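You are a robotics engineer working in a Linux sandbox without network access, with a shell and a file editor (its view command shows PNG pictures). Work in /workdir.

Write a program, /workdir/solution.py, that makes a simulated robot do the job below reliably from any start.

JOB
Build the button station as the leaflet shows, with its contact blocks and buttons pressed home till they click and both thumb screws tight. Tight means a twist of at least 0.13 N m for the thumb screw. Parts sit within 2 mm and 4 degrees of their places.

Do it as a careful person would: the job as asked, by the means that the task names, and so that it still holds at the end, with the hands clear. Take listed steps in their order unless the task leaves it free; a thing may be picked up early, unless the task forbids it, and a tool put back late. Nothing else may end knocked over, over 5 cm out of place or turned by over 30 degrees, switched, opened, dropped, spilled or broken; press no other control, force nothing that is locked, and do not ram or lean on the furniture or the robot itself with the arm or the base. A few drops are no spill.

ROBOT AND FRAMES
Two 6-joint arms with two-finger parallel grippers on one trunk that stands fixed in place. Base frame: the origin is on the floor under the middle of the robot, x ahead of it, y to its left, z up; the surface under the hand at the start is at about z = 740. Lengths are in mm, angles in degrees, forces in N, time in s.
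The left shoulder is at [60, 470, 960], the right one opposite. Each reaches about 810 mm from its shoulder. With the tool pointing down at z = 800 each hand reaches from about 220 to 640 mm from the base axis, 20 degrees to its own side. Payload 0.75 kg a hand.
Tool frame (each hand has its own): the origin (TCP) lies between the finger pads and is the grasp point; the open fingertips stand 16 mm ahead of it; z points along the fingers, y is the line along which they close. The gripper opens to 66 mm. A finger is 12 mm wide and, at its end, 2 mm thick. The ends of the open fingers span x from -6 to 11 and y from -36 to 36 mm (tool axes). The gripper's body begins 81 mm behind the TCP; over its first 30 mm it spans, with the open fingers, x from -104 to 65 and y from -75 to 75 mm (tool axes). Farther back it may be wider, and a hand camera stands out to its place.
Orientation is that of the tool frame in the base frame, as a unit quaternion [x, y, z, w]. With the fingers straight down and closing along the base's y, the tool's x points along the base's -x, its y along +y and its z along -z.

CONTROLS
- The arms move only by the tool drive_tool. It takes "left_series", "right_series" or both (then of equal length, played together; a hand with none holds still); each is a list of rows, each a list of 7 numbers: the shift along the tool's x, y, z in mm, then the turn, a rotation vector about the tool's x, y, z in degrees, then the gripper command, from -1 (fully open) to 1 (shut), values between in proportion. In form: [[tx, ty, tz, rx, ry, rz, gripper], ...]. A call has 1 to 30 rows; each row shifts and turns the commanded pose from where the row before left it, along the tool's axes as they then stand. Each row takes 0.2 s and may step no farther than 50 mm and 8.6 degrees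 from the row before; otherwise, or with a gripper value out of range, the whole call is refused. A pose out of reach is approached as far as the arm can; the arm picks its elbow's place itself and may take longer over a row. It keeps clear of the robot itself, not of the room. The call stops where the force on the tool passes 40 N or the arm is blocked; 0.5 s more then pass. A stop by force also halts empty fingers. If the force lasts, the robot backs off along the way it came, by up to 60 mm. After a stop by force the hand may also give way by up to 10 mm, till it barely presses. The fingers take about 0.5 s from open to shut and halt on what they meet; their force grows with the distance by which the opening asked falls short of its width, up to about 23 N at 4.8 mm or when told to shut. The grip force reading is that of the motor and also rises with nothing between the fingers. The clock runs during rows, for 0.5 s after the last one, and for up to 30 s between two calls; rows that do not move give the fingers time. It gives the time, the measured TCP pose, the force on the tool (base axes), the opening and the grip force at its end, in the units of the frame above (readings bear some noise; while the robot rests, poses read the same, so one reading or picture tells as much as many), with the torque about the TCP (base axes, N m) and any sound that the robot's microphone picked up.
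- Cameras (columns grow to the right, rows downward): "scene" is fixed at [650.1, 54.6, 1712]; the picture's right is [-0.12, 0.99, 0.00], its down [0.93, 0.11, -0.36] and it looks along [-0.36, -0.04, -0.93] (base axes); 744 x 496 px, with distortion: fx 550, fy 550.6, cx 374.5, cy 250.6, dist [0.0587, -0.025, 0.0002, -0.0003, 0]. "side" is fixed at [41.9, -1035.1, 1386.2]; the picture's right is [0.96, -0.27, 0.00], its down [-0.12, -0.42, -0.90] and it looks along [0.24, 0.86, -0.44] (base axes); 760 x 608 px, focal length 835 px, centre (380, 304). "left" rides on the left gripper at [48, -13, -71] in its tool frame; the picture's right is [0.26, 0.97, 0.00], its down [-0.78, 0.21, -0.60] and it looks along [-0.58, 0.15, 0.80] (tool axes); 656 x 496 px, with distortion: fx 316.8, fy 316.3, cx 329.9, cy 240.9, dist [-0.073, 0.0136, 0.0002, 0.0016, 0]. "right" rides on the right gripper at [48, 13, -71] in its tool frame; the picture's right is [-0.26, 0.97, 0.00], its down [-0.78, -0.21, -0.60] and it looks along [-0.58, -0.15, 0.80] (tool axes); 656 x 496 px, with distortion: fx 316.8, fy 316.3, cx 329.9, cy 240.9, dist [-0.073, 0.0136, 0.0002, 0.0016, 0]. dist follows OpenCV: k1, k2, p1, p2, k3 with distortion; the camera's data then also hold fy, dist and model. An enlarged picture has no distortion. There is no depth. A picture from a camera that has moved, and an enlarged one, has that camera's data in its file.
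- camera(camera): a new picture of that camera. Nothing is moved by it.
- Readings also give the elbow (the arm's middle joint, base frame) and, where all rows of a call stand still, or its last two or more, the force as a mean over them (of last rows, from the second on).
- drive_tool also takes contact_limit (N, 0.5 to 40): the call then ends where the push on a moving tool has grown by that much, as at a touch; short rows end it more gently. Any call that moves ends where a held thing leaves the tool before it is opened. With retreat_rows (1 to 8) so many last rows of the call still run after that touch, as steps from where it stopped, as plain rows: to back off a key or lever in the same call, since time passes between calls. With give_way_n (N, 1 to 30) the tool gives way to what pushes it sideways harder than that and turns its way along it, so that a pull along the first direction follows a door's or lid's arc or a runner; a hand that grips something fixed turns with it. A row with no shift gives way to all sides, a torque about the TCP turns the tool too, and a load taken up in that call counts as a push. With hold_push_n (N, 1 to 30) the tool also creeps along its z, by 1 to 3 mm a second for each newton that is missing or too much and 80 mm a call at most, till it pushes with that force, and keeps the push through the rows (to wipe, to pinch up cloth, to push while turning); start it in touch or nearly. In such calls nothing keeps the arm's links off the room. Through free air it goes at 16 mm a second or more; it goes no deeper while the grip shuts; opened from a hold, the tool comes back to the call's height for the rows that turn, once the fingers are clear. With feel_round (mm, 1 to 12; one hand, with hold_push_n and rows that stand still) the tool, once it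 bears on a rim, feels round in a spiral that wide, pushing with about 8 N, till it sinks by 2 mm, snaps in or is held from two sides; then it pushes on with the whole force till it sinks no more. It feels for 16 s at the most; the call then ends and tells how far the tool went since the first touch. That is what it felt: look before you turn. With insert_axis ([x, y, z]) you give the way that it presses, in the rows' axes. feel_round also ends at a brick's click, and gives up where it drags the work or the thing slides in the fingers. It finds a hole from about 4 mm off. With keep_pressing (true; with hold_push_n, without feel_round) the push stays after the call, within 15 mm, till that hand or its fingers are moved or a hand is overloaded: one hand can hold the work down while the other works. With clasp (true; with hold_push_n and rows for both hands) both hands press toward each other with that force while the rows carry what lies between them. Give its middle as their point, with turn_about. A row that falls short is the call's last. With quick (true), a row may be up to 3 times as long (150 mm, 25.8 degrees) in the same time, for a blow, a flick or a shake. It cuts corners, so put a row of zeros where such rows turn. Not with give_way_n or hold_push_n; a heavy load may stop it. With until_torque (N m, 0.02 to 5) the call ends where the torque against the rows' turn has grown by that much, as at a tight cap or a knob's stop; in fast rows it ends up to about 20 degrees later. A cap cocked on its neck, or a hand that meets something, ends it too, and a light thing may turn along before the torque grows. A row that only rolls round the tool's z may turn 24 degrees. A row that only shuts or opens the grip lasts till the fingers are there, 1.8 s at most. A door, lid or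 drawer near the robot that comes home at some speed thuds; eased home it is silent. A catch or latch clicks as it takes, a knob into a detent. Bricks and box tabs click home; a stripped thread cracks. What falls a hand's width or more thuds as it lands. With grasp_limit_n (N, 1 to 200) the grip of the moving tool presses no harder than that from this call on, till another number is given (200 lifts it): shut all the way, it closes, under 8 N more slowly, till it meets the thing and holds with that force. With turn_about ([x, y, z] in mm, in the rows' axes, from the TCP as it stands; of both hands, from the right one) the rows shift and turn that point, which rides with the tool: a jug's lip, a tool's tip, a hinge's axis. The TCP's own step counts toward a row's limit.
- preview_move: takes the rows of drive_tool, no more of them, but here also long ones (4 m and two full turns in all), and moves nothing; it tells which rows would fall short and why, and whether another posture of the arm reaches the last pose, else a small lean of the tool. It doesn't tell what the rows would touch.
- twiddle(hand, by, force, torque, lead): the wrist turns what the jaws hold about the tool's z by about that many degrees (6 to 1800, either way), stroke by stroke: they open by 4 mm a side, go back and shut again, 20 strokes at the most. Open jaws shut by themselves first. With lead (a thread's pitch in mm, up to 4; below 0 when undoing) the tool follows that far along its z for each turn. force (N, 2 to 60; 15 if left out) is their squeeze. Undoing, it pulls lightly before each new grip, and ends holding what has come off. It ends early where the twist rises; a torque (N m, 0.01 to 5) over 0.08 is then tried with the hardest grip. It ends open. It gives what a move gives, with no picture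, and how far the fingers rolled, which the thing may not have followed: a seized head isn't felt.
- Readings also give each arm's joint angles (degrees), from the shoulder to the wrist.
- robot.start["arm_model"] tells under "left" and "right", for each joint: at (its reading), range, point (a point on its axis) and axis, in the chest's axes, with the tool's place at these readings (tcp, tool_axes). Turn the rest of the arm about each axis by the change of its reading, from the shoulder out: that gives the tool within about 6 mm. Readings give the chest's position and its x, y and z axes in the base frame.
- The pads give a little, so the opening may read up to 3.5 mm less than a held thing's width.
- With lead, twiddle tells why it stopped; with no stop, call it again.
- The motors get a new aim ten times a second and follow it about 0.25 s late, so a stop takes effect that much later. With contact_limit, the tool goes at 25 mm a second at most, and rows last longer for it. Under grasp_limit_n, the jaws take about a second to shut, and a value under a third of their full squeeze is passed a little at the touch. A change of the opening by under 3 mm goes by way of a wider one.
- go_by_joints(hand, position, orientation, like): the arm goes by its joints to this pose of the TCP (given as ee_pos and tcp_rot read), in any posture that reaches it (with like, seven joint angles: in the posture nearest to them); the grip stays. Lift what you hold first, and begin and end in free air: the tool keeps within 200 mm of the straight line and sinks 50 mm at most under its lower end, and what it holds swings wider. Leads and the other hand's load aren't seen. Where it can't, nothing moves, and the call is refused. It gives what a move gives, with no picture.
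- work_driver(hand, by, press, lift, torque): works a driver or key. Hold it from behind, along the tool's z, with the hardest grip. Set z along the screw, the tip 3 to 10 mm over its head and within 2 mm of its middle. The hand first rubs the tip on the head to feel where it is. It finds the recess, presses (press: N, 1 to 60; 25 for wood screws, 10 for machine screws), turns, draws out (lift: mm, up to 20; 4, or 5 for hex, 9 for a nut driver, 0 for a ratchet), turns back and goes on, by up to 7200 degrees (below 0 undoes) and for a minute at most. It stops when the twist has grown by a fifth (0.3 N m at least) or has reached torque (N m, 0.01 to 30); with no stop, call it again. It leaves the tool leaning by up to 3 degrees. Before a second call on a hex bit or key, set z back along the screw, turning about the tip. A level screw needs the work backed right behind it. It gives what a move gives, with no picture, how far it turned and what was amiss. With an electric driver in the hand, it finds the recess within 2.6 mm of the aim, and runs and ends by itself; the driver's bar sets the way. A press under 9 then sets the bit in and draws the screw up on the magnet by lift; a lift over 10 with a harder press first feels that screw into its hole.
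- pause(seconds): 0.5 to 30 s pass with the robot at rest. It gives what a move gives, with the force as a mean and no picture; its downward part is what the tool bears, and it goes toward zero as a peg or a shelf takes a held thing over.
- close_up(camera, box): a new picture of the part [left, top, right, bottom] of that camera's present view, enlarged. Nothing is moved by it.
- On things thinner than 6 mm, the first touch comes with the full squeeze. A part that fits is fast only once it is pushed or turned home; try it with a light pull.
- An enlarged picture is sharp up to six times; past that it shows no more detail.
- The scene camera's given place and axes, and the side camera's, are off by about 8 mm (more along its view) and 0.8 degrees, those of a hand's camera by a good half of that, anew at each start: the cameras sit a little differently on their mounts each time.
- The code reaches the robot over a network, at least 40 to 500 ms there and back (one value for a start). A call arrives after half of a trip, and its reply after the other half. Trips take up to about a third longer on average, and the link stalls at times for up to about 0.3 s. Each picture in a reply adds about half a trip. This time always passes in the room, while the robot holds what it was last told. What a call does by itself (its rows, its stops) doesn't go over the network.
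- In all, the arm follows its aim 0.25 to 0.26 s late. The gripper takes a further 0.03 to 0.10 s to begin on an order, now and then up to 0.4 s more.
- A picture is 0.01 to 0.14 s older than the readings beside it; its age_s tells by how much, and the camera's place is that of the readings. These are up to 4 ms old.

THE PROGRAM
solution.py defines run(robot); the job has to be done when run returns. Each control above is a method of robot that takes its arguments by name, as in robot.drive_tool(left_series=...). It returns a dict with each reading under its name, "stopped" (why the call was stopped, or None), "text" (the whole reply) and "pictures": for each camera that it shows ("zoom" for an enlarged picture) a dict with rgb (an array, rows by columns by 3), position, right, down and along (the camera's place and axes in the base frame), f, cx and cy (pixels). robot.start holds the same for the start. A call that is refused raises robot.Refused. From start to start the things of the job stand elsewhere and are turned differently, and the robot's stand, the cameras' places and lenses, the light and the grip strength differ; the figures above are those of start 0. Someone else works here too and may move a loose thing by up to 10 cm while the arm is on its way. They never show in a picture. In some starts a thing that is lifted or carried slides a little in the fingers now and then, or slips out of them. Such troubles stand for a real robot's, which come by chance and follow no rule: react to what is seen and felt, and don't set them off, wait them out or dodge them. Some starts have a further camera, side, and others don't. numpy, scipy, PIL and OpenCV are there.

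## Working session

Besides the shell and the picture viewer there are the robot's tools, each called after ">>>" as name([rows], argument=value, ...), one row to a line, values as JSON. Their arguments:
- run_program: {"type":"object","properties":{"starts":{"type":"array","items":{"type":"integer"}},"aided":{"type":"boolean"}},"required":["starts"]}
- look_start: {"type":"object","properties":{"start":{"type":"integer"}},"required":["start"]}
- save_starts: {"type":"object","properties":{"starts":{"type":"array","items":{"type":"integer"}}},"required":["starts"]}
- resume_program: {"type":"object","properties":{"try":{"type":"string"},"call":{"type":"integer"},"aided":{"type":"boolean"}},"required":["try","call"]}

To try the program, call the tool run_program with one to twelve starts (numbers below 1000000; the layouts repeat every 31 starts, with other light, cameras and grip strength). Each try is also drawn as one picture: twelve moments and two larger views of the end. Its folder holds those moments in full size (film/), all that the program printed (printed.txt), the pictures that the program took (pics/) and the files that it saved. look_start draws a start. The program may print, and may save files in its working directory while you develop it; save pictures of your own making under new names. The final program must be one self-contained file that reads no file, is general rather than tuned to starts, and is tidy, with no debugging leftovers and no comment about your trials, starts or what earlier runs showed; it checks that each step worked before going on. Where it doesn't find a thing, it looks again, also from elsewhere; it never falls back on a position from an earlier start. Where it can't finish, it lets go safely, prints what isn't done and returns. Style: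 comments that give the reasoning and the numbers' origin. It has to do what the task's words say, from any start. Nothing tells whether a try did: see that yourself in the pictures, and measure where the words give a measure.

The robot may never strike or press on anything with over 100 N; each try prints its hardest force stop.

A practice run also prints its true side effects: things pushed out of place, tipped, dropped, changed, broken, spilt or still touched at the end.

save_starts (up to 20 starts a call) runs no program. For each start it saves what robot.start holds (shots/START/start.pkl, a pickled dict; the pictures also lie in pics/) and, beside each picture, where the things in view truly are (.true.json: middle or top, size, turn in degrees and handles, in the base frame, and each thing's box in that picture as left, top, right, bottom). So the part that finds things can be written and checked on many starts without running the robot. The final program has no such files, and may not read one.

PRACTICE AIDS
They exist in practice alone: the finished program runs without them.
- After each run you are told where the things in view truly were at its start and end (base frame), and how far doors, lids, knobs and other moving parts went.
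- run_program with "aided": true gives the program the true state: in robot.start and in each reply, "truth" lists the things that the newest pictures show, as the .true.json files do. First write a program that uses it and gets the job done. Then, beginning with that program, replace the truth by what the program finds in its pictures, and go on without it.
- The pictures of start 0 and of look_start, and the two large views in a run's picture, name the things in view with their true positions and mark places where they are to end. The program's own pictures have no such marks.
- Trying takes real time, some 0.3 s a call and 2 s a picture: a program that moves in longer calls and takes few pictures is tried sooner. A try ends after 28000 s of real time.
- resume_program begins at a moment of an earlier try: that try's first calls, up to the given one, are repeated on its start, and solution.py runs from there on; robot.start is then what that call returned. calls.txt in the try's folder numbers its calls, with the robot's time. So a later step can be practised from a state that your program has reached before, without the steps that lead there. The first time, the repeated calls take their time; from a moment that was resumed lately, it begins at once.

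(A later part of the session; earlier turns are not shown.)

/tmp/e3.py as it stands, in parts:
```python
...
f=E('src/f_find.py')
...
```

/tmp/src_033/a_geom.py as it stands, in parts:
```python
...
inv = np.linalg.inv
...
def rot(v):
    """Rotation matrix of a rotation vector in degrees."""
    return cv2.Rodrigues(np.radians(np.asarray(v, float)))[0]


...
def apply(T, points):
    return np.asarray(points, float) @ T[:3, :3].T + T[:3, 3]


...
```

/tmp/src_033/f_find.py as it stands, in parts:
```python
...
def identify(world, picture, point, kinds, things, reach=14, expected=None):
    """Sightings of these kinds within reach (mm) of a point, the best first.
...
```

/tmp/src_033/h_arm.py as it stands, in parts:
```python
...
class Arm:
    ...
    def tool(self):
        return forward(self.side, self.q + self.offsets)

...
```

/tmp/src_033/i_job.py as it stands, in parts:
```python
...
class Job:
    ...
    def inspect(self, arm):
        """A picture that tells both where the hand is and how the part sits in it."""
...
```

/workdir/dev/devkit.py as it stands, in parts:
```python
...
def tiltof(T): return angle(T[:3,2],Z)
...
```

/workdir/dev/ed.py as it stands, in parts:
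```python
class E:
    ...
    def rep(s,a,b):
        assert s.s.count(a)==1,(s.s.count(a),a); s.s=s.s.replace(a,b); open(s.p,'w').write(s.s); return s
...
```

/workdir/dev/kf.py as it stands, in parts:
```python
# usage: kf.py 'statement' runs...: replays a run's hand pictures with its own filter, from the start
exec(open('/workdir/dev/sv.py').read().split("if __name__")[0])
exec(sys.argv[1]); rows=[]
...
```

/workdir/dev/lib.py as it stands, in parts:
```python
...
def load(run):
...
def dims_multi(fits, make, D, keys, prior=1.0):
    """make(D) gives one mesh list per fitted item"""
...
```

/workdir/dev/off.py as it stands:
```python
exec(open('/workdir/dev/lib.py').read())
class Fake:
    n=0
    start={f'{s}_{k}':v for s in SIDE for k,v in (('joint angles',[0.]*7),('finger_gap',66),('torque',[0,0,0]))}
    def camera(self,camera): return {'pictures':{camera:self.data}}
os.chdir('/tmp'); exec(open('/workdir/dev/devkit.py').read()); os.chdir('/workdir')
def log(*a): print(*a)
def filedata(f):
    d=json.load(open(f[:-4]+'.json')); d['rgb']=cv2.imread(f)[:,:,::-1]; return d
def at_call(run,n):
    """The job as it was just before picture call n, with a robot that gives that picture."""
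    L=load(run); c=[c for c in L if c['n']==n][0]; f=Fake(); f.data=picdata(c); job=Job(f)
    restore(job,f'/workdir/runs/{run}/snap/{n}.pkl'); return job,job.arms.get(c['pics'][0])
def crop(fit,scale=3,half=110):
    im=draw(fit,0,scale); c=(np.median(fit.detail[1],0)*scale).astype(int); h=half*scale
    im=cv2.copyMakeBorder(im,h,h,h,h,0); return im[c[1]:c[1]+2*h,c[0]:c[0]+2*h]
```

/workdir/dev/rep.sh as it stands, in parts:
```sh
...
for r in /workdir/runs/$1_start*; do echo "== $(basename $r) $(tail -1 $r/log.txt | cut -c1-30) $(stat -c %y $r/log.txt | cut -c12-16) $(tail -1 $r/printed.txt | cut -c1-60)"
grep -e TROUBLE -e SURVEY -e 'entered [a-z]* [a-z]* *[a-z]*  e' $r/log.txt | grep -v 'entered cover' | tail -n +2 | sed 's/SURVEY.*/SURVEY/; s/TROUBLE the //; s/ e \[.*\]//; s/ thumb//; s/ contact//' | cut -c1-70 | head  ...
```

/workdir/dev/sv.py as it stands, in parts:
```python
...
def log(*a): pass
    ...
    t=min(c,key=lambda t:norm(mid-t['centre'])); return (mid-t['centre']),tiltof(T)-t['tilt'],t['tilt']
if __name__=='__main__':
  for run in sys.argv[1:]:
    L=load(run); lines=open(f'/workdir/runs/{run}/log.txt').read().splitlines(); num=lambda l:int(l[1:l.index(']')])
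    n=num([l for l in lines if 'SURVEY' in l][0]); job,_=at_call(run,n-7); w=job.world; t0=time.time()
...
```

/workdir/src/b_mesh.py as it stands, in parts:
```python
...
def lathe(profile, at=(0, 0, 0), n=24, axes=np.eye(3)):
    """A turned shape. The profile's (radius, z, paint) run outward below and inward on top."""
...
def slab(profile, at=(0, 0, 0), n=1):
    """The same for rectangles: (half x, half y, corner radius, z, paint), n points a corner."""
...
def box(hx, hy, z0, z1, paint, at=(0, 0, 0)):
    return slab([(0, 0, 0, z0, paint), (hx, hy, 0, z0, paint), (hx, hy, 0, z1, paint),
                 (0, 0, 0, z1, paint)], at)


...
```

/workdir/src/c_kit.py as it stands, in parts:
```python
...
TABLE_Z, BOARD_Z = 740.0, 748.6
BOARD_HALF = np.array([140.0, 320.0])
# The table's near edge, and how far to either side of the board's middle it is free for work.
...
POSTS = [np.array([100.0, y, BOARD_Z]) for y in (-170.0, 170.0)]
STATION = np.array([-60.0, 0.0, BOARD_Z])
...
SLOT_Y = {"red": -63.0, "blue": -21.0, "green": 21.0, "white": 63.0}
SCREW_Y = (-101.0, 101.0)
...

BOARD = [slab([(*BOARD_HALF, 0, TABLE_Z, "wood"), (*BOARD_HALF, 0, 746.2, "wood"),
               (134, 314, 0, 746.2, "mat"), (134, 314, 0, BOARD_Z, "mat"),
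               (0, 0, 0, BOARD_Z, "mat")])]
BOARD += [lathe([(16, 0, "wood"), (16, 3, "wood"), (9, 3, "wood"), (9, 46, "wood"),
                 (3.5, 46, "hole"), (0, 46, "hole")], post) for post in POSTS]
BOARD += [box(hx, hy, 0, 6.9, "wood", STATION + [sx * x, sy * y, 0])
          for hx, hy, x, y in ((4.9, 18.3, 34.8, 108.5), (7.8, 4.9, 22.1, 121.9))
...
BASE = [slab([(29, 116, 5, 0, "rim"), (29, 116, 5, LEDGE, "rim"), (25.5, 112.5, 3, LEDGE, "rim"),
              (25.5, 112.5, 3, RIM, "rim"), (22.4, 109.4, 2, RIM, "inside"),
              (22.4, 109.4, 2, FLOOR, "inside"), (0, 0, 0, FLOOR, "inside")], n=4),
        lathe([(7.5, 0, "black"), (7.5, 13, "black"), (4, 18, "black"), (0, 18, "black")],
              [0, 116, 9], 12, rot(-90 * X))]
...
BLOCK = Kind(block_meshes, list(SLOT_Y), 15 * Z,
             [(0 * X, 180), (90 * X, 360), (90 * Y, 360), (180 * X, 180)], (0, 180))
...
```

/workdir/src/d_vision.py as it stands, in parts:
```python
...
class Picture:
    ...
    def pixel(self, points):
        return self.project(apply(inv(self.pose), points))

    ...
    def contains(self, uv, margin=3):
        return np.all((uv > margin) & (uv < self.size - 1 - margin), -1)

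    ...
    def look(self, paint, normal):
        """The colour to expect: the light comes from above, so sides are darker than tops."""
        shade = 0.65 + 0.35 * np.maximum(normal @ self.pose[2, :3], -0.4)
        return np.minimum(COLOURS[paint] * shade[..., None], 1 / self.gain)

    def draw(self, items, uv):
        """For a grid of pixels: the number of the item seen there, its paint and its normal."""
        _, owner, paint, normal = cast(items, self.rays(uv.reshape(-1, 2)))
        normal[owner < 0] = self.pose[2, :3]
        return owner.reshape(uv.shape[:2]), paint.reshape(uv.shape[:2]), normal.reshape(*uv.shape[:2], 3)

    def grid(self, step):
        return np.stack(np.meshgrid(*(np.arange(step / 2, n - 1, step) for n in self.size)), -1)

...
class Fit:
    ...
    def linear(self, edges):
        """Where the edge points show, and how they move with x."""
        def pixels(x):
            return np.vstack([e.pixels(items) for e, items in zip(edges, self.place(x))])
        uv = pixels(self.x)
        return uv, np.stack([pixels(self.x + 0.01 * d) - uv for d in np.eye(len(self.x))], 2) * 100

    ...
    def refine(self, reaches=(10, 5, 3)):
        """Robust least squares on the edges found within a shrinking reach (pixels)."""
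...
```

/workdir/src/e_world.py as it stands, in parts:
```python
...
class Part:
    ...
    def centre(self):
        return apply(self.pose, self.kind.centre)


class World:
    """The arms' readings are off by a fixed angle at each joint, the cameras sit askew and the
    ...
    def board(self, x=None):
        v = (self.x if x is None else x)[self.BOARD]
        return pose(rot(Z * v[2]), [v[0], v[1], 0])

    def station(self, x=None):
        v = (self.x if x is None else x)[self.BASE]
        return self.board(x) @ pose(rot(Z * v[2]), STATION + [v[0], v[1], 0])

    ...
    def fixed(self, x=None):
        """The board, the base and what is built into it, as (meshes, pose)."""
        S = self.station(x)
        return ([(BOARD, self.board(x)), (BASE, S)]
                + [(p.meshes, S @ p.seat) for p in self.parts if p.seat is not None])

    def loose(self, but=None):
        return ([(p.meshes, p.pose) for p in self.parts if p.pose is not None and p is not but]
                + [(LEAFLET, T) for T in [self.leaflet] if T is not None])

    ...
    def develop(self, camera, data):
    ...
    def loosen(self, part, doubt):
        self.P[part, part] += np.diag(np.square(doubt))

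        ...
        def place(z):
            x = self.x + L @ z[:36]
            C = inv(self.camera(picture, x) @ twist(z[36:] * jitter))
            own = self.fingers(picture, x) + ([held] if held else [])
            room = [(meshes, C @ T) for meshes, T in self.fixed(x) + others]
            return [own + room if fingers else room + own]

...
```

View /workdir/view/a.png

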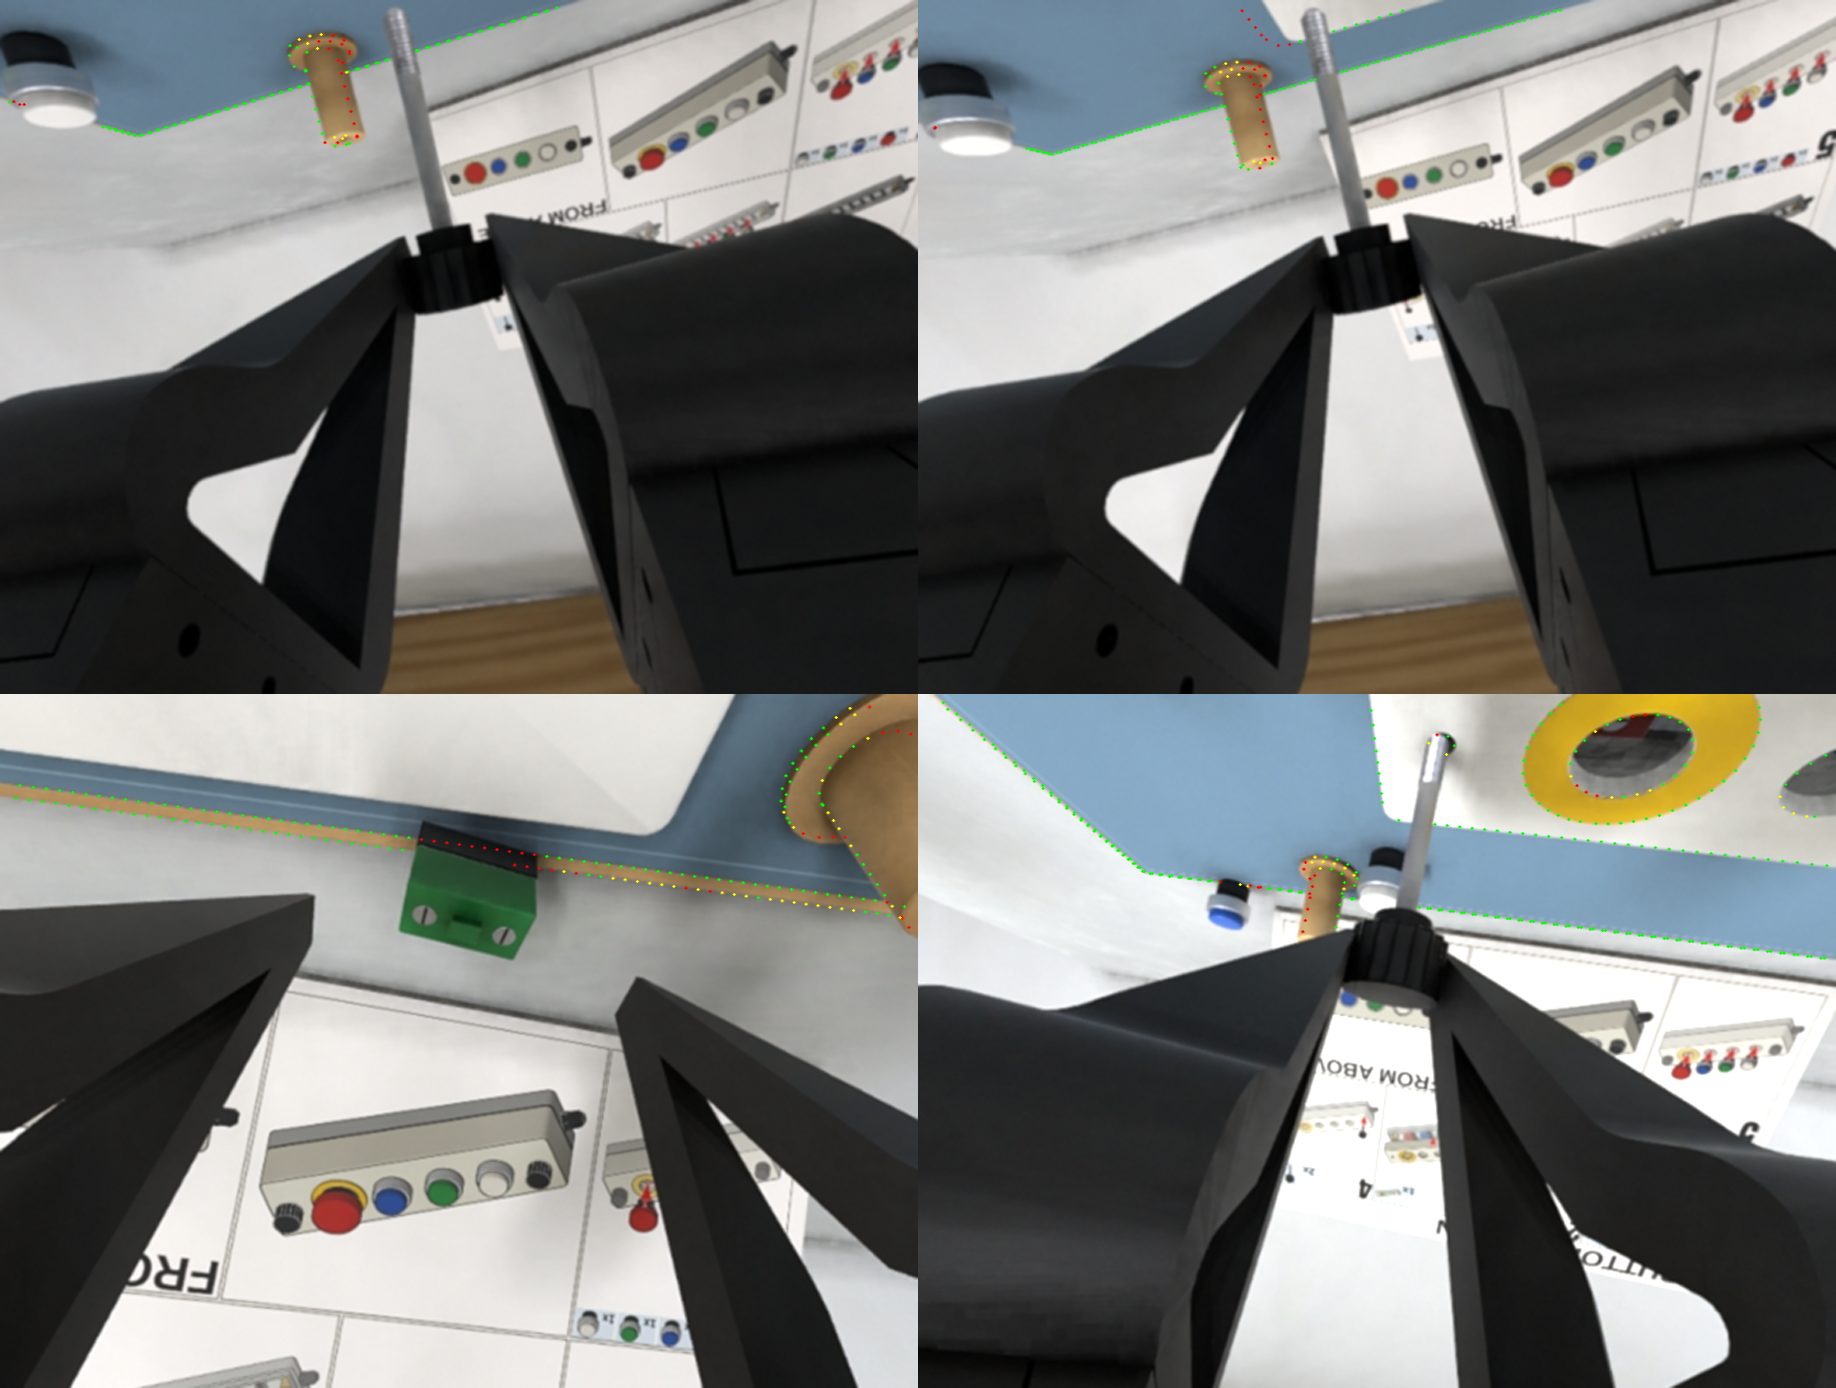

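```bash
cd /workdir; export OMP_NUM_THREADS=1; cat > dev/po.py <<'EOF'
exec(open('/workdir/dev/sv.py').read().split("if __name__")[0])
ims=[]
for run in sys.argv[1:]:
    L=load(run); lines=open(f'/workdir/runs/{run}/log.txt').read().splitlines(); num=lambda l:int(l[1:l.index(']')])
    ns=[num(l) for l in lines if '] learn' in l and 'scene' not in l and 'fingers' not in l and int(l.split(' n ')[1].split()[0])>500]
    k=0
    for n in sorted(set(ns))[2:70]:
        try: job,arm=at_call(run,n)
        except Exception: continue
        if arm is None: continue
        w=job.world; pic=w.develop(arm.side,job.robot.data)
        for P in POSTS:
            c=apply(w.board(),P+23*Z); uv=pic.pixel(c); d=apply(inv(pic.pose),c)[2]
            if 60<d<200 and pic.contains(uv,50) and k<4:
                pic=arm.look(); f=w.last_fit; e=f.detail[0][0]
                if ((e.owner>0)&(f.detail[3]>.3)).sum()<100: continue
                s=5; im=draw(f,0,s); u,v=(uv*s).astype(int); im=cv2.copyMakeBorder(im,300,300,300,300,0); ims.append(im[v+20:v+580,u+70:u+530]); k+=1
grid(ims[:12],4)
EOF
python dev/po.py 032_start164 032_start178 033_start217 033_start244
```

```text
(no output)
```

View /workdir/view/a.png

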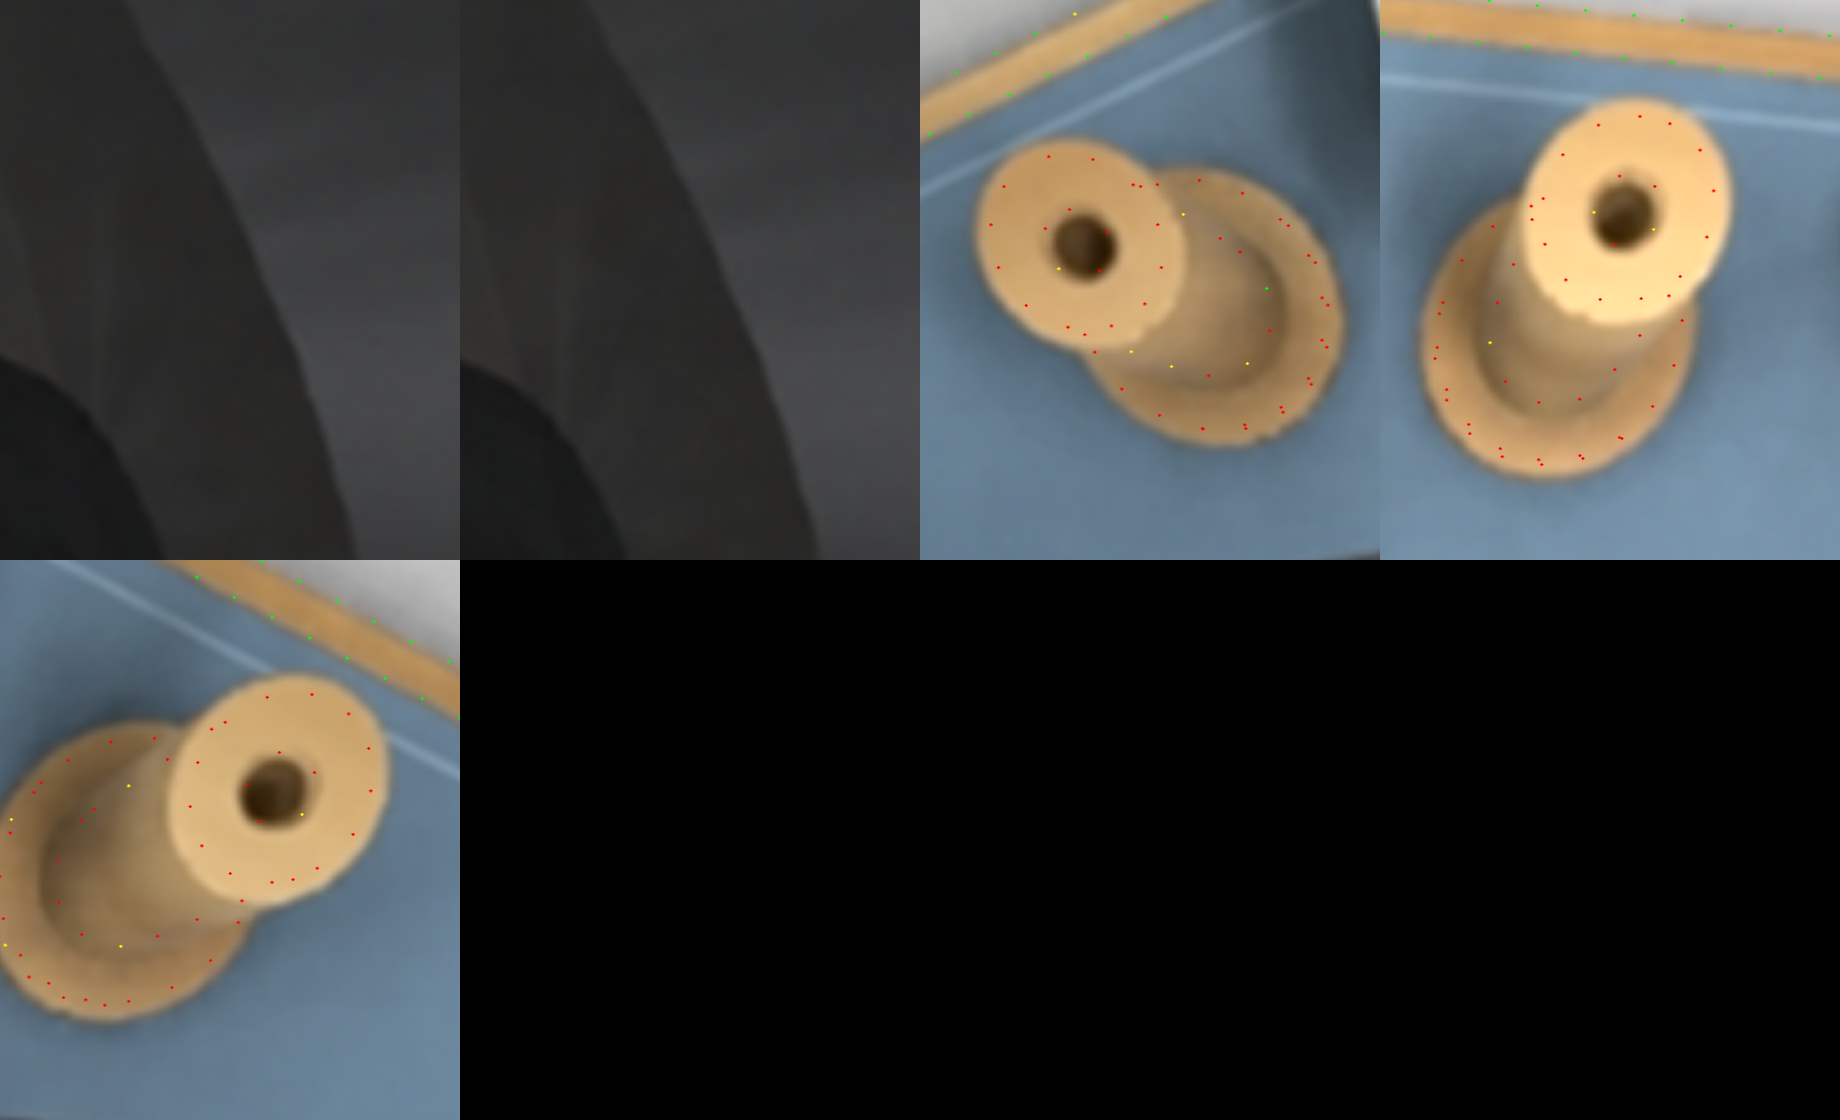

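```bash
cd /workdir; export OMP_NUM_THREADS=1; cat > dev/dm.py <<'EOF'
exec(open('/workdir/dev/sv.py').read().split("if __name__")[0])
D=dict(bx=140.,by=320.,wz=746.2,mx=134.,my=314.,fr=18.,fh=3.,pr=11.,ph=46.,hr=3.2,px=100.,py=170.,ch=6.9,c1x=34.8,c1y=108.5,c1a=4.9,c1b=18.3,c2x=22.1,c2y=121.9,c2a=7.8,c2b=4.9,
 ox=29.,oy=116.,led=16.,rx=25.5,ry=112.5,rim=22.,ix=22.4,iy=109.4,fl=3.,kx=20.4,ky=12.4,kt=9.7,jx=17.1,jy=9.1,br=6.9,bh=21.6,gr=7.5,gl=13.,gz=9.)
def make(D):
    g=type('G',(),D)
    B=[slab([(g.bx,g.by,0,TABLE_Z,'wood'),(g.bx,g.by,0,g.wz,'wood'),(g.mx,g.my,0,g.wz,'mat'),(g.mx,g.my,0,BOARD_Z,'mat'),(0,0,0,BOARD_Z,'mat')])]
    B+=[lathe([(g.fr,0,'wood'),(g.fr,g.fh,'wood'),(g.pr,g.fh,'wood'),(g.pr,g.ph,'wood'),(g.hr,g.ph,'hole'),(0,g.ph,'hole')],[g.px,s*g.py,BOARD_Z]) for s in (-1,1)]
    B+=[box(hx,hy,0,g.ch,'wood',STATION+[sx*x,sy*y,0]) for hx,hy,x,y in ((g.c1a,g.c1b,g.c1x,g.c1y),(g.c2a,g.c2b,g.c2x,g.c2y)) for sx in (1,-1) for sy in (1,-1)]
    S=[slab([(g.ox,g.oy,5,0,'rim'),(g.ox,g.oy,5,g.led,'rim'),(g.rx,g.ry,3,g.led,'rim'),(g.rx,g.ry,3,g.rim,'rim'),(g.ix,g.iy,2,g.rim,'inside'),(g.ix,g.iy,2,g.fl,'inside'),(0,0,0,g.fl,'inside')],n=4),
       lathe([(g.gr,0,'black'),(g.gr,g.gl,'black'),(4,g.gl+5,'black'),(0,g.gl+5,'black')],[0,116,g.gz],12,rot(-90*X))]
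    S+=[slab([(g.kx,g.ky,0,g.fl,'inside'),(g.kx,g.ky,0,g.kt,'inside'),(g.jx,g.jy,0,g.kt,'inside'),(g.jx,g.jy,0,g.fl,'inside')],y*Y) for y in SLOT_Y.values()]
    S+=[lathe([(g.br,g.fl,'brass'),(g.br,g.bh,'brass'),(0,g.bh,'brass')],y*Y) for y in SCREW_Y]
    return [B,S]
jobs=[]
for run in sys.argv[1:]:
    L=load(run); lines=open(f'/workdir/runs/{run}/log.txt').read().splitlines(); num=lambda l:int(l[1:l.index(']')])
    end=num([l for l in lines if 'entered cover' in l][0])
    ns=[num(l) for l in lines if '] learn' in l and 'scene' not in l and 'fingers' not in l and int(l.split(' n ')[1].split()[0])>450 and num(l)<end]
    ns=sorted(set(ns)); jobs+=[(run,n) for n in ns[1:9:2]+ns[9::4]]
for it in range(3):
    BOARD[:],BASE[:]=make(D); fits=[]
    for run,n in jobs:
        try: job,arm=at_call(run,n)
        except Exception: continue
        if arm is None: continue
        w=job.world; w.loosen(World.JOINTS[arm.side],[.2]*6); pic=arm.look(); f=w.last_fit
        if not pic.placed or ((f.detail[0][0].owner>0)&(f.detail[3]>.3)).sum()<60: continue
        f.refine((5,)); items=f.place(f.x); edges=f.detail[0]; lin=f.linear(edges)
        f.place=lambda x,items=items: items; f.linear=lambda e,lin=lin: lin; fits.append(f)
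    print(len(fits)); D=dims_multi(fits,make,D,[k for k in D if k not in ('mx','my')],1.0)
EOF
time python dev/dm.py 032_start164 032_start178 033_start217 033_start244 033_start218 033_start241 032_start198 032_start199
```

```text
59
bx=140.50(0.06) by=320.64(0.12) wz=745.58(0.10) fr=17.87(0.05) fh=2.73(0.16) pr=10.88(0.04) ph=45.62(0.14) hr=3.16(0.26) px=99.98(0.06) py=170.02(0.07) ch=6.53(0.06) c1x=35.00(0.03) c1y=108.57(0.05) c1a=4.80(0.03) c1b=18.28(0.04) c2x=22.09(0.07) c2y=122.10(0.07) c2a=7.80(0.07) c2b=4.77(0.06) ox=29.14(0.01) oy=116.02(0.04) led=15.82(0.05) rx=25.57(0.01) ry=112.66(0.04) rim=21.76(0.04) ix=22.50(0.01) iy=109.54(0.04) fl=2.67(0.05) kx=20.51(0.03) ky=12.37(0.02) kt=9.35(0.05) jx=17.21(0.03) jy=9.24(0.03) br=6.82(0.03) bh=21.51(0.07) gr=7.32(0.09) gl=12.85(0.11) gz=8.66(0.15)
59
bx=140.71(0.06) by=320.93(0.12) wz=745.27(0.10) fr=17.83(0.05) fh=2.54(0.16) pr=10.85(0.04) ph=45.43(0.14) hr=3.14(0.24) px=100.03(0.06) py=170.06(0.07) ch=6.41(0.06) c1x=35.09(0.03) c1y=108.60(0.05) c1a=4.74(0.02) c1b=18.28(0.04) c2x=22.08(0.07) c2y=122.19(0.06) c2a=7.75(0.07) c2b=4.73(0.05) ox=29.18(0.01) oy=116.04(0.04) led=15.73(0.05) rx=25.60(0.01) ry=112.74(0.04) rim=21.63(0.04) ix=22.54(0.01) iy=109.60(0.04) fl=2.49(0.05) kx=20.57(0.03) ky=12.32(0.02) kt=9.12(0.05) jx=17.28(0.03) jy=9.34(0.03) br=6.78(0.03) bh=21.51(0.07) gr=7.22(0.08) gl=12.86(0.10) gz=8.47(0.14)
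59
bx=140.79(0.06) by=321.05(0.12) wz=745.16(0.10) fr=17.82(0.05) fh=2.48(0.16) pr=10.85(0.04) ph=45.38(0.14) hr=3.11(0.25) px=100.05(0.06) py=170.09(0.07) ch=6.36(0.06) c1x=35.12(0.03) c1y=108.61(0.05) c1a=4.72(0.02) c1b=18.28(0.04) c2x=22.04(0.06) c2y=122.23(0.06) c2a=7.71(0.06) c2b=4.71(0.05) ox=29.20(0.01) oy=116.06(0.04) led=15.69(0.05) rx=25.61(0.01) ry=112.77(0.04) rim=21.58(0.04) ix=22.55(0.01) iy=109.62(0.04) fl=2.38(0.05) kx=20.61(0.03) ky=12.28(0.02) kt=8.97(0.04) jx=17.33(0.03) jy=9.42(0.03) br=6.75(0.03) bh=21.52(0.07) gr=7.13(0.07) gl=12.92(0.10) gz=8.33(0.13)
real	1m28.273s
user	1m28.608s
sys	0m1.276s
```

```bash
cd /workdir; export OMP_NUM_THREADS=1; python - <<'EOF'
exec(open('/workdir/dev/ed.py').read())
k=E('src/c_kit.py')
k.rep('BOARD_HALF = np.array([140.0, 320.0])','BOARD_HALF = np.array([140.3, 320.4])')
k.rep('(*BOARD_HALF, 0, 746.2, "wood")','(*BOARD_HALF, 0, 746, "wood")').rep('(134, 314, 0, 746.2, "mat")','(134, 314, 0, 746, "mat")')
k.rep('''[(16, 0, "wood"), (16, 3, "wood"), (9, 3, "wood"), (9, 46, "wood"),
                 (3.5, 46, "hole"), (0, 46, "hole")]''','''[(17.9, 0, "wood"), (17.9, 2.8, "wood"), (10.9, 2.8, "wood"), (10.9, 45.7, "wood"),
                 (3.2, 45.7, "hole"), (0, 45.7, "hole")]''')
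k.rep('BOARD += [box(hx, hy, 0, 6.9,','BOARD += [box(hx, hy, 0, 6.7,')
EOF
R="033_start220 033_start225 033_start227 033_start241 033_start218 032_start205 032_start206 032_start207"
time (python dev/kf.py 'World.SHARED=0.5' $R > /tmp/k0.txt 2>&1 & python dev/kf.py 'World.SHARED=0.5;World.DRIFT=0.0007' $R > /tmp/k1.txt 2>&1; wait); cat /tmp/k0.txt /tmp/k1.txt
```

```text
World.SHARED=0.5
  block   82 xy [0.9 1.1 1.4 2.1] z [-2.7 -2.2 -1.4 -0.9 -0. ] sup [0.46 0.57 0.65]
  cover   47 xy [0.7 1.  1.3 2.6] z [-1.1 -0.1  0.4  0.9  1.3] sup [0.66 0.82 0.87]
  screw   90 xy [0.9 1.3 3.2 4.9] z [-2.6 -1.8 -0.7  0.1  2.2] sup [0.66 0.73 0.81]
  button  114 xy [0.6 0.9 1.2 2.1] z [-3.7 -2.1 -1.1 -0.3  0.4] sup [0.55 0.65 0.75]
  look    106 xy [0.5 0.9 1.2 7.2] z [-8.5 -0.7 -0.2  0.3  1.2] sup [0.   0.62 0.74]
  other   194 xy [0. 0. 0. 0.] z [0. 0. 0. 0. 0.] sup [0.   0.65 0.72]
  worst [('227', 88, 'look', [7.2, -0.2, -8.5]), ('205', 276, 'screw', [3.8, 3.0, -1.8]), ('225', 333, 'screw', [4.0, 2.3, 2.2]), ('225', 337, 'screw', [3.3, 2.8, 2.1]), ('225', 339, 'screw', [3.1, 2.6, 2.0]), ('205', 280, 'screw', [2.7, 2.7, -2.0])]
World.SHARED=0.5;World.DRIFT=0.0007
  block   82 xy [0.9 1.1 1.4 2.1] z [-2.5 -2.2 -1.4 -0.9 -0. ] sup [0.46 0.57 0.65]
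  cover   47 xy [0.6 1.  1.2 2.6] z [-1.1 -0.2  0.2  0.8  1.2] sup [0.66 0.82 0.86]
  screw   90 xy [0.9 1.4 3.8 5. ] z [-2.4 -1.8 -0.7  0.1  2.3] sup [0.65 0.72 0.8 ]
  button  114 xy [0.6 0.9 1.3 2.3] z [-2.9 -2.  -1.  -0.3  0.4] sup [0.55 0.65 0.75]
  look    106 xy [0.6 0.9 1.3 7.3] z [-8.5 -0.7 -0.2  0.4  1.3] sup [0.   0.62 0.73]
  other   194 xy [0. 0. 0. 0.] z [0. 0. 0. 0. 0.] sup [0.   0.64 0.71]
  worst [('227', 88, 'look', [7.3, -0.4, -8.5]), ('205', 276, 'screw', [3.9, 3.1, -2.3]), ('225', 333, 'screw', [4.4, 2.4, 2.3]), ('225', 337, 'screw', [3.6, 2.9, 2.2]), ('205', 280, 'screw', [3.2, 2.9, -2.3]), ('225', 339, 'screw', [3.3, 2.6, 2.0])]
real	8m27.150s
user	16m22.547s
sys	0m5.781s
```

```bash
cd /workdir; export OMP_NUM_THREADS=1; cat src/f_find.py; grep -v ' learn ' runs/033_start225/log.txt | awk -F'[][]' '$2>=318 && $2<=346' | cut -c1-160
```

```text
# ----------------------------------------------------------------------------------------------
# Finding parts: draw each way a part can lie, and keep what explains the picture best
# ----------------------------------------------------------------------------------------------

def ground(things, point):
    """The height of whatever a part would rest on at this point; none rests on the leaflet."""
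    above = inv(pose(rot(180 * X), [*point[:2], 1000]))
    depth = cast([(meshes, above @ T) for meshes, T in things if meshes is not LEAFLET], Z[None])[0]
    return max(round(1000 - min(depth[0], 1000), 1), TABLE_Z)


class Patch:
    """The pixels of a grid, and how badly the known things explain each of them."""

    def __init__(self, world, picture, uv, things):
        self.picture, self.uv, self.things = picture, uv, things
        self.items = world.backdrop(picture, things)
        owner, self.paint, normal = picture.draw(self.items, uv)
        self.seen = picture.at(uv)
        # Nothing shows behind a finger or the leaflet, and the table's edge ends the search.
        self.free = (picture.contains(uv, 1) & ((owner < 0) | (owner >= len(world.fingers(picture))))
                     & (self.paint != MATERIALS.index("paper")))
        self.on_table = world.on_table(picture.on_level(uv, TABLE_Z + 10))
        tint, shade = tint_and_shade(self.seen, picture.look(self.paint, normal))
        # Table and mat are each as bright as their lighter half is hereabouts.
        plain = np.zeros_like(self.free)
        for name in ("table", "mat"):
            mine = (self.paint == MATERIALS.index(name)) & self.free & self.on_table
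            if (mine & (tint < 0.05 ** 2)).sum() > 40:
                shade[mine] -= np.percentile(shade[mine & (tint < 0.05 ** 2)], 60)
            plain |= mine
        self.plain, self.tint, self.shade = plain, tint, shade
        lit = (shade / np.where(plain, 0.09, 0.22)) ** 2
        shadow = np.where(shade < 0, 2.5 + (np.minimum(shade + 0.5, 0) / 0.15) ** 2, 99)
        self.cost = np.minimum(tint / np.where(plain, 0.025, 0.05) ** 2 + np.minimum(lit, shadow), 10)
        self.cost = np.where(self.on_table, self.cost, np.minimum(self.cost, 3))
        self.maps = {}

    def gain(self, paint, top):
        """For each pixel: how much better this paint explains it than the known things do."""
        if (paint, top) not in self.maps:
            name = MATERIALS[paint]
            expected = np.minimum(COLOURS[paint] * (1.0 if top else 0.7), 1 / self.picture.gain)
            tint, shade = tint_and_shade(self.seen, expected)
            # Metal mirrors anything; coloured plastic fades in highlights.
            spread = 0.45 if name == "steel" else 0.17 if name in ("white", "cover") and top else 0.3
            fade = 0.04 if np.ptp(COLOURS[paint]) < 0.1 else 0.075
            cost = tint / fade ** 2 + (shade / spread) ** 2 + 2 * np.log(spread / 0.12)
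            self.maps[paint, top] = ((self.cost - np.minimum(cost, 10)) * self.free).astype(np.float32)
        return self.maps[paint, top]

    def layers(self, meshes, T, hiding=()):
        """A part as masks, one for each paint on its tops and on its sides."""
        owner, paint, normal = self.picture.draw([(meshes, inv(self.picture.pose) @ T), *hiding], self.uv)
        label = np.where(owner == 0, 2 * paint + (normal @ self.picture.pose[2, :3] > 0.5), -1)
        return {divmod(int(k), 2): label == k for k in np.unique(label) if k >= 0}


class Sighting:
    """A part of some kind and colour at a pose, fitted to one picture."""

    def __init__(self, patch, kind, colour, T):
        self.patch, self.kind, self.colour, self.pose = patch, kind, colour, T
        self.score = self.support = 0.0

    @property
    def centre(self):
        return apply(self.pose, self.kind.centre)

    @property
    def plain(self):
        """Stains, lettering and shadows may have a part's colour, but not its edges."""
        return self.score > 25 and self.support > 0.24

    def refine(self, lift=0.3, tilt=0.5, sunk=False):
        """Fit the edges, with that much doubt about height and tilt, and weigh the evidence.

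        sunk: whether it sticks in something that hides a piece of it.
        """
        patch, kind, meshes = self.patch, self.kind, self.kind.meshes[self.colour]
        picture, start = patch.picture, self.pose @ shift(kind.centre)
        C, doubt = inv(picture.pose), np.array([2.5, 2.5, lift, tilt, tilt, 7])
        scale = picture.f / norm(start[:3, 3] - picture.pose[:3, 3])

        def moved(x):
            return nudge(start, x * doubt) @ shift(-kind.centre)

        fit = Fit([picture], lambda x: [[(meshes, C @ moved(x))] + patch.items], 6,
                  spacing=max(3, 2 * scale))
        if kind is COVER:
            fit.search(3, 200)
        fit.refine([max(3, int(mm * scale)) for mm in ((4, 4, 2, 1) if tilt > 2 else (3, 1.5, 1))])
        found = Sighting(patch, kind, self.colour, moved(fit.x))
        layers = patch.layers(meshes, found.pose, patch.items * sunk)
        area = sum(patch.gain(*key)[mask].sum() for key, mask in layers.items())
        step = norm(patch.uv[0, 1] - patch.uv[0, 0]) / scale
        found.support, found.fit = fit.support, fit
        found.area = area * step ** 2
        found.edge = (fit.support - 0.25) * fit.count * fit.spacing / scale
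        found.score = found.area / 40 + found.edge - fit.x @ fit.x / 2
        # A fit that is free to tilt always gains a little, so it has to gain clearly.
        found.score -= (6 + 0.12 * abs(found.edge)) * (tilt > 2)
        return found

    def settle(self):
        """A picture hardly tells how far off a part is; but it neither hovers nor sinks in."""
        points, sight = apply(self.pose, self.kind.points), self.centre - self.patch.picture.pose[:3, 3]
        under = points[norm((points - self.centre)[:, :2], axis=1) < 25]
        gap = under[:, 2].min() - ground(self.patch.things, self.centre)
        if abs(gap) > 1.5 and self.kind is not COVER:
            self.pose = shift(-sight * gap / sight[2]) @ self.pose
        return self


def patch_round(world, picture, point, half, things):
    scale = picture.f / norm(point - picture.pose[:3, 3])
    s = np.linspace(-half, half, 91) * scale
    return Patch(world, picture, picture.pixel(point) + np.stack(np.meshgrid(s, s), -1), things)


def placings(world, kind, uv, picture, things):
    """The ways in which a part seen at this pixel may lie."""
    spot = picture.on_level(uv, BOARD_Z + 12)
    local = apply(inv(world.board()), spot)[:2]
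    inset = BOARD_HALF - np.abs(local)
    levels = {z for z, may in ((BOARD_Z, inset.min() > -12), (TABLE_Z, inset.min() < 8)) if may}
    # One that has slipped out of the jaws may also lie in the base or on the cover.
    for z in BOARD_Z + np.array([FLOOR, RIM, COVER_TOP - LEDGE, COVER_TOP]):
        level = ground(things, picture.on_level(uv, z + 12))
        levels |= {level} if level > BOARD_Z + 2 and abs(level - z) < 9 else set()
    turns = [rot(Z * yaw) @ rot(v) for v, period in kind.rests
             for yaw in range(0, period, 10 if kind in (SCREW, COVER) else 20)]
    ways = [(R, z) for R in turns for z in levels]
    if kind is BLOCK and -28 < inset.min() < 5:
        # A block may stand on the table with one end up on the board's edge.
        outward = np.eye(3)[inset.argmin()] * np.sign(local[inset.argmin()])
        ways += [(rot(np.cross(Z, outward) * 21) @ R, TABLE_Z) for R in turns[:27]]
    for R, z in ways:
        height = apply(kind.resting(R, spot[:2], z), kind.centre)[2]
        yield kind.resting(R, picture.on_level(uv, height)[:2], z)


def lodged(world, patch, part, seat, heights):
    """The best sighting of a part at its seat or that much higher; a button may also jam askew."""
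    def best(poses, tilt):
        return max((Sighting(patch, part.kind, part.colour, world.station() @ T).refine(2, tilt, True)
                    for T in poses), key=lambda f: f.score)

    found = best([shift(height * Z) @ seat for height in heights], 1.9)
    if found.support < 0.4 and part in world.buttons:
        # The higher side of its stem's end is then level with the cover.
        askew = best([seat @ shift(STEM * Z) @ turn(yaw * Z) @ turn(tilt * Y) @ shift(-tilt / 5 * Z)
                      for tilt in (14, 28) for yaw in range(0, 360, 45)], 7)
        return askew if askew.support > found.support + 0.1 else found
    return found


def identify(world, picture, point, kinds, things, reach=14, expected=None):
    """Sightings of these kinds within reach (mm) of a point, the best first.

    expected: a colour and a pose that are worth trying in any case.
    """
    half = max(kind.radius for kind in kinds) + reach + 3
    patch, uv = patch_round(world, picture, point, half, things), picture.pixel(point)
    n, step = int(np.ceil(reach / half * 45)), patch.uv[0, 1, 0] - patch.uv[0, 0, 0]
    guesses = []
    for kind in kinds:
        stand_in = MATERIALS.index(next(iter(kind.meshes)))
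        for T in placings(world, kind, uv, picture, things):
            layers = patch.layers(kind.shape, T)
            if not layers:
                continue
            u, v, w, h = cv2.boundingRect(np.any(list(layers.values()), 0)[n:-n, n:-n].astype(np.uint8))
            masks = {key: m[n + v:n + v + h, n + u:n + u + w].astype(np.float32) for key, m in layers.items()}

            def slide(paint, top, mask):
                return cv2.matchTemplate(patch.gain(paint, top)[v:v + h + 2 * n, u:u + w + 2 * n],
                                         mask, cv2.TM_CCORR)

            shared = sum(slide(*key, m) for key, m in masks.items() if key[0] != stand_in)
            for colour in kind.meshes:
                total = shared + sum(slide(MATERIALS.index(colour), key[1], m)
                                     for key, m in masks.items() if key[0] == stand_in)
                _, best, _, at = cv2.minMaxLoc(total)
                centre = apply(T, kind.centre)
                moved = picture.on_level(uv + (np.array(at) - n) * step, centre[2]) - centre
                guesses.append((best * (half / 45) ** 2, kind, colour, shift(moved) @ T))
    guesses.sort(key=lambda g: -g[0])
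    # Only the best few unlike guesses are worth fitting.
    found = []
    for area, kind, colour, T in guesses:
        if len(found) == 8 or area < 0.6 * guesses[0][0] - 500:
            break
        alike = [f for f in found if (f.kind, f.colour) == (kind, colour)]
        if len(alike) < 4 and all(norm(f.pose[:3, 2] - T[:3, 2]) > 0.3 or abs(f.pose[2, 3] - T[2, 3]) > 5
                                  or not kind.round and abs(f.pose[:3, 0] @ T[:3, 0]) < 0.85 for f in alike):
            found.append(Sighting(patch, kind, colour, T))
    if expected:
        found.append(Sighting(patch, kinds[0], *expected))
    found = sorted((f.refine() for f in found), key=lambda f: -f.score)
    # A part may be propped on something, unless it stands on a round end.
    found += [f.refine(2.5, 7) for f in found[:2]
              if not (f.kind is COVER and f.support > 0.5 or f.kind.round and abs(f.pose[2, 2]) > 0.99)]
    found = [f.settle() for f in found]
    for button in world.buttons if world.cover.done else []:
        seat = shift([0, SLOT_Y[button.colour], COVER_TOP - STEM])
        top = picture.pixel(apply(world.station() @ seat, 25 * Z))
        if button.kind in kinds and button.seat is None and norm(top - uv) < 2 * n * step:
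            found.append(lodged(world, patch, button, seat, range(0, 13, 3)))
            # One that seems to stand on the cover so near its hole would have fallen in.
            found[-1].score *= 1.25
    return sorted(found, key=lambda f: -f.score)


def seeds(world, picture, things):
    """Points at which something shows that the known things do not explain, the plainest first."""
    scale = picture.f / norm(picture.on_level(picture.size / 2, TABLE_Z) - picture.pose[:3, 3])
    uv = picture.grid(max(2.0, 2.2 * scale))
    patch = Patch(world, picture, uv, things)
    # The light changes across a whole picture, so here brightness counts against the surroundings.
    around = cv2.medianBlur(np.clip(patch.shade * 100 + 128, 0, 255).astype(np.uint8), 31) / 100 - 1.28
    shade = patch.shade - np.where(patch.plain, around, 0)
    odd = np.minimum(patch.tint / 0.04 ** 2 + (shade / np.where(shade > 0, 0.1, 0.25)) ** 2, 8)
    odd = np.where(patch.plain, odd, np.maximum(patch.cost - 4, 0)) * patch.free * patch.on_table
    # Opening takes out lines and lettering, which are thinner than any part.
    odd = cv2.morphologyEx(odd.astype(np.float32), cv2.MORPH_OPEN, np.ones((3, 3), np.uint8))
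    odd = cv2.GaussianBlur(odd, (0, 0), 3)
    peaks = (odd == cv2.dilate(odd, np.ones((11, 11), np.uint8))) & (odd > 1.5)
    return picture.on_level(uv[peaks][np.argsort(-odd[peaks])], BOARD_Z + 12)


def find_cover(world, picture, things):
    """The cover is known by its yellow ring; wood and brass are far less yellow."""
    spot = picture.on_level(picture.size / 2, TABLE_Z)
    uv = picture.grid(max(2.0, 3 * picture.f / norm(spot - picture.pose[:3, 3])))
    patch = Patch(world, picture, uv, things)
    yellow = (patch.seen[..., :2].min(-1) - patch.seen[..., 2] > 0.35) & patch.free & patch.on_table
    yellow = cv2.GaussianBlur(yellow.astype(np.float32), (0, 0), 5)
    if yellow.max() < 0.1:
        return []
    at = uv.reshape(-1, 2)[yellow.argmax()]
    return identify(world, picture, picture.on_level(at, BOARD_Z + 35), [COVER], things, 9)


def share_out(world, pictures, parts):
    """Search the pictures for these parts, and give each the place that suits it best.

    An upturned button hides its colour, and gets the one that is left over.
    """
    things, places = world.fixed() + world.loose(), []
    kinds = list({part.kind: None for part in parts if part.kind is not COVER})
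    for picture in pictures if parts else []:
        if world.cover in parts:
            places.append(find_cover(world, picture, things))
        for point in seeds(world, picture, things) if kinds else []:
            known = [k for k, found in enumerate(places) if found and norm((found[0].centre - point)[:2]) < 22]
            margin = 22 * picture.f / norm(point - picture.pose[:3, 3])
            if any(places[k][0].support > 0.5 for k in known) or not picture.contains(picture.pixel(point), margin):
                continue
            found = [f for f in identify(world, picture, point, kinds, things) if f.plain
                     and (picture.camera in SIDE or all(norm(f.centre - p) > 25 for p in world.empty))]
            same = [f for f in places if f and found and norm((f[0].centre - found[0].centre)[:2]) < 16]
            if same:
                same[0][:] = sorted(same[0] + found, key=lambda f: -f.score)
            else:
                places.append(found)
    best = [[next((f for f in found if f.plain and (f.kind, f.colour) == (p.kind, p.colour)), None)
             for p in parts] for found in places]
    scores = np.reshape([[f.score if f else 0 for f in row] for row in best], (len(places), len(parts)))
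    for i, j in zip(*linear_sum_assignment(-scores)):
        if best[i][j]:
            parts[j].pose = best[i][j].pose
[319] found first thumb screw [('black', 137, 0.66, 90), ('black', 122, 0.67, 87), ('black', 117, 0.56, 80)] [ 1.6  0.4 -0. ]
[319] MOVE first thumb screw checked  left final 4.7 w 19.5 tilt 45 45 at [ 338. -133.  765.]  cpu 111
[323] take off [-3.2 -0.6  0.2 -0.5 -0.9  0.1]
[324] take off [-0.2 -0.5  0.6 -0.7 -0.1 -0.1]
[327] TROUBLE the first thumb screw has slid in the jaws 
[331] MOVE first thumb screw  held left final 9.6 w 19.7 tilt 44 42 at [398. 130. 888.]  cpu 114
[333] aim [  2.8  -1.6 -15.5] [15.8  0.   1.6  0.  -0.  -1.6 -1.1] sup 0.64
[335] aim [ 3.  -0.4  1.9] [ 2.4  0.  -0.   0.  -0.3 -0.5 -0. ] sup 0.66
[337] aim [ 0.2 -0.9  3.7] [ 0.9  0.  -0.   0.   0.2  0.1  0.1] sup 0.67
[339] aim [ 0.5 -0.7  3.9] [ 0.6  0.  -0.   0.   0.1  0.1  0.2] sup 0.68
[341] stand [  2.4 102.   47.1] 0.6 sup 0.63
```

```bash
cd /workdir; export OMP_NUM_THREADS=1; cat > /tmp/t.py <<'EOF'
exec(open('/workdir/dev/sv.py').read().split("if __name__")[0])
ims=[]
L=load('033_start225')
for n in (327,339,341):
    job,arm=at_call('033_start225',n); pic=job.inspect(arm); ims.append(draw(job.last,0,1.4))
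    T=pic.tool@inv(arm.hold); print(n,apply(T,29*Z),tiltof(T),[(t['centre'],t['tilt']) for t in L[n]['r']['truth'] if 'screw' in t['name'] or 'cover' in t['name']],job.world.station()[:3,3])
job,arm=at_call('033_start227',88); w=job.world; pic=arm.look(); part=w.blocks[2]; print(part.name,part.centre)
F=identify(w,pic,part.centre,[BLOCK],w.fixed()+w.loose(but=part),14,(part.colour,part.pose))
for f in F: print(f.colour,f.centre.round(1),round(f.score),round(f.edge),round(f.support,2),round(tiltof(f.pose)))
print([t for t in load('033_start227')[88]['r']['truth'] if 'green c' in t['name']])
ims.append(crop(F[0].fit,4,80))
grid(ims,2)
EOF
python /tmp/t.py
```

```text
327 [393.14 129.94 856.03] 3.194139777933845 [([395.0, 21.0, 783.0], 0), ([392.0, 121.0, 855.0], 1), ([394.0, -80.0, 788.0], 0)] [390.97  28.54 748.6 ]
339 [394.48 125.48 833.84] 0.5934437417719274 [([395.0, 21.0, 783.0], 0), ([393.0, 119.0, 832.0], 4), ([394.0, -80.0, 788.0], 0)] [393.33  25.01 748.6 ]
341 [395.49 126.65 824.76] 0.6264241429921312 [([395.0, 21.0, 783.0], 0), ([394.0, 121.0, 822.0], 4), ([394.0, -80.0, 788.0], 0)] [393.39  24.92 748.6 ]
green contact block [602.79 192.72 755.16]
green [602.6 194.8 755.3] 340 147 0.78 1
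green [597.9 194.7 761.1] 326 135 0.75 1
green [597.8 194.7 761.2] 314 145 0.79 1
green [603.6 193.2 755.2] 219 40 0.42 1
green [603.6 196.3 755.1] 202 22 0.35 0
green [600.9 193.7 758.2] 200 13 0.3 21
green [591.8 196.5 766.7] 136 -23 0.16 21
[{'name': 'green contact block', 'centre': [594.0, 200.0, 764.0], 'size': [18.0, 34.0, 31.0], 'yaw': 170.0, 'tilt': 0, 'foot_top_z': [749.0, 780.0]}]
```

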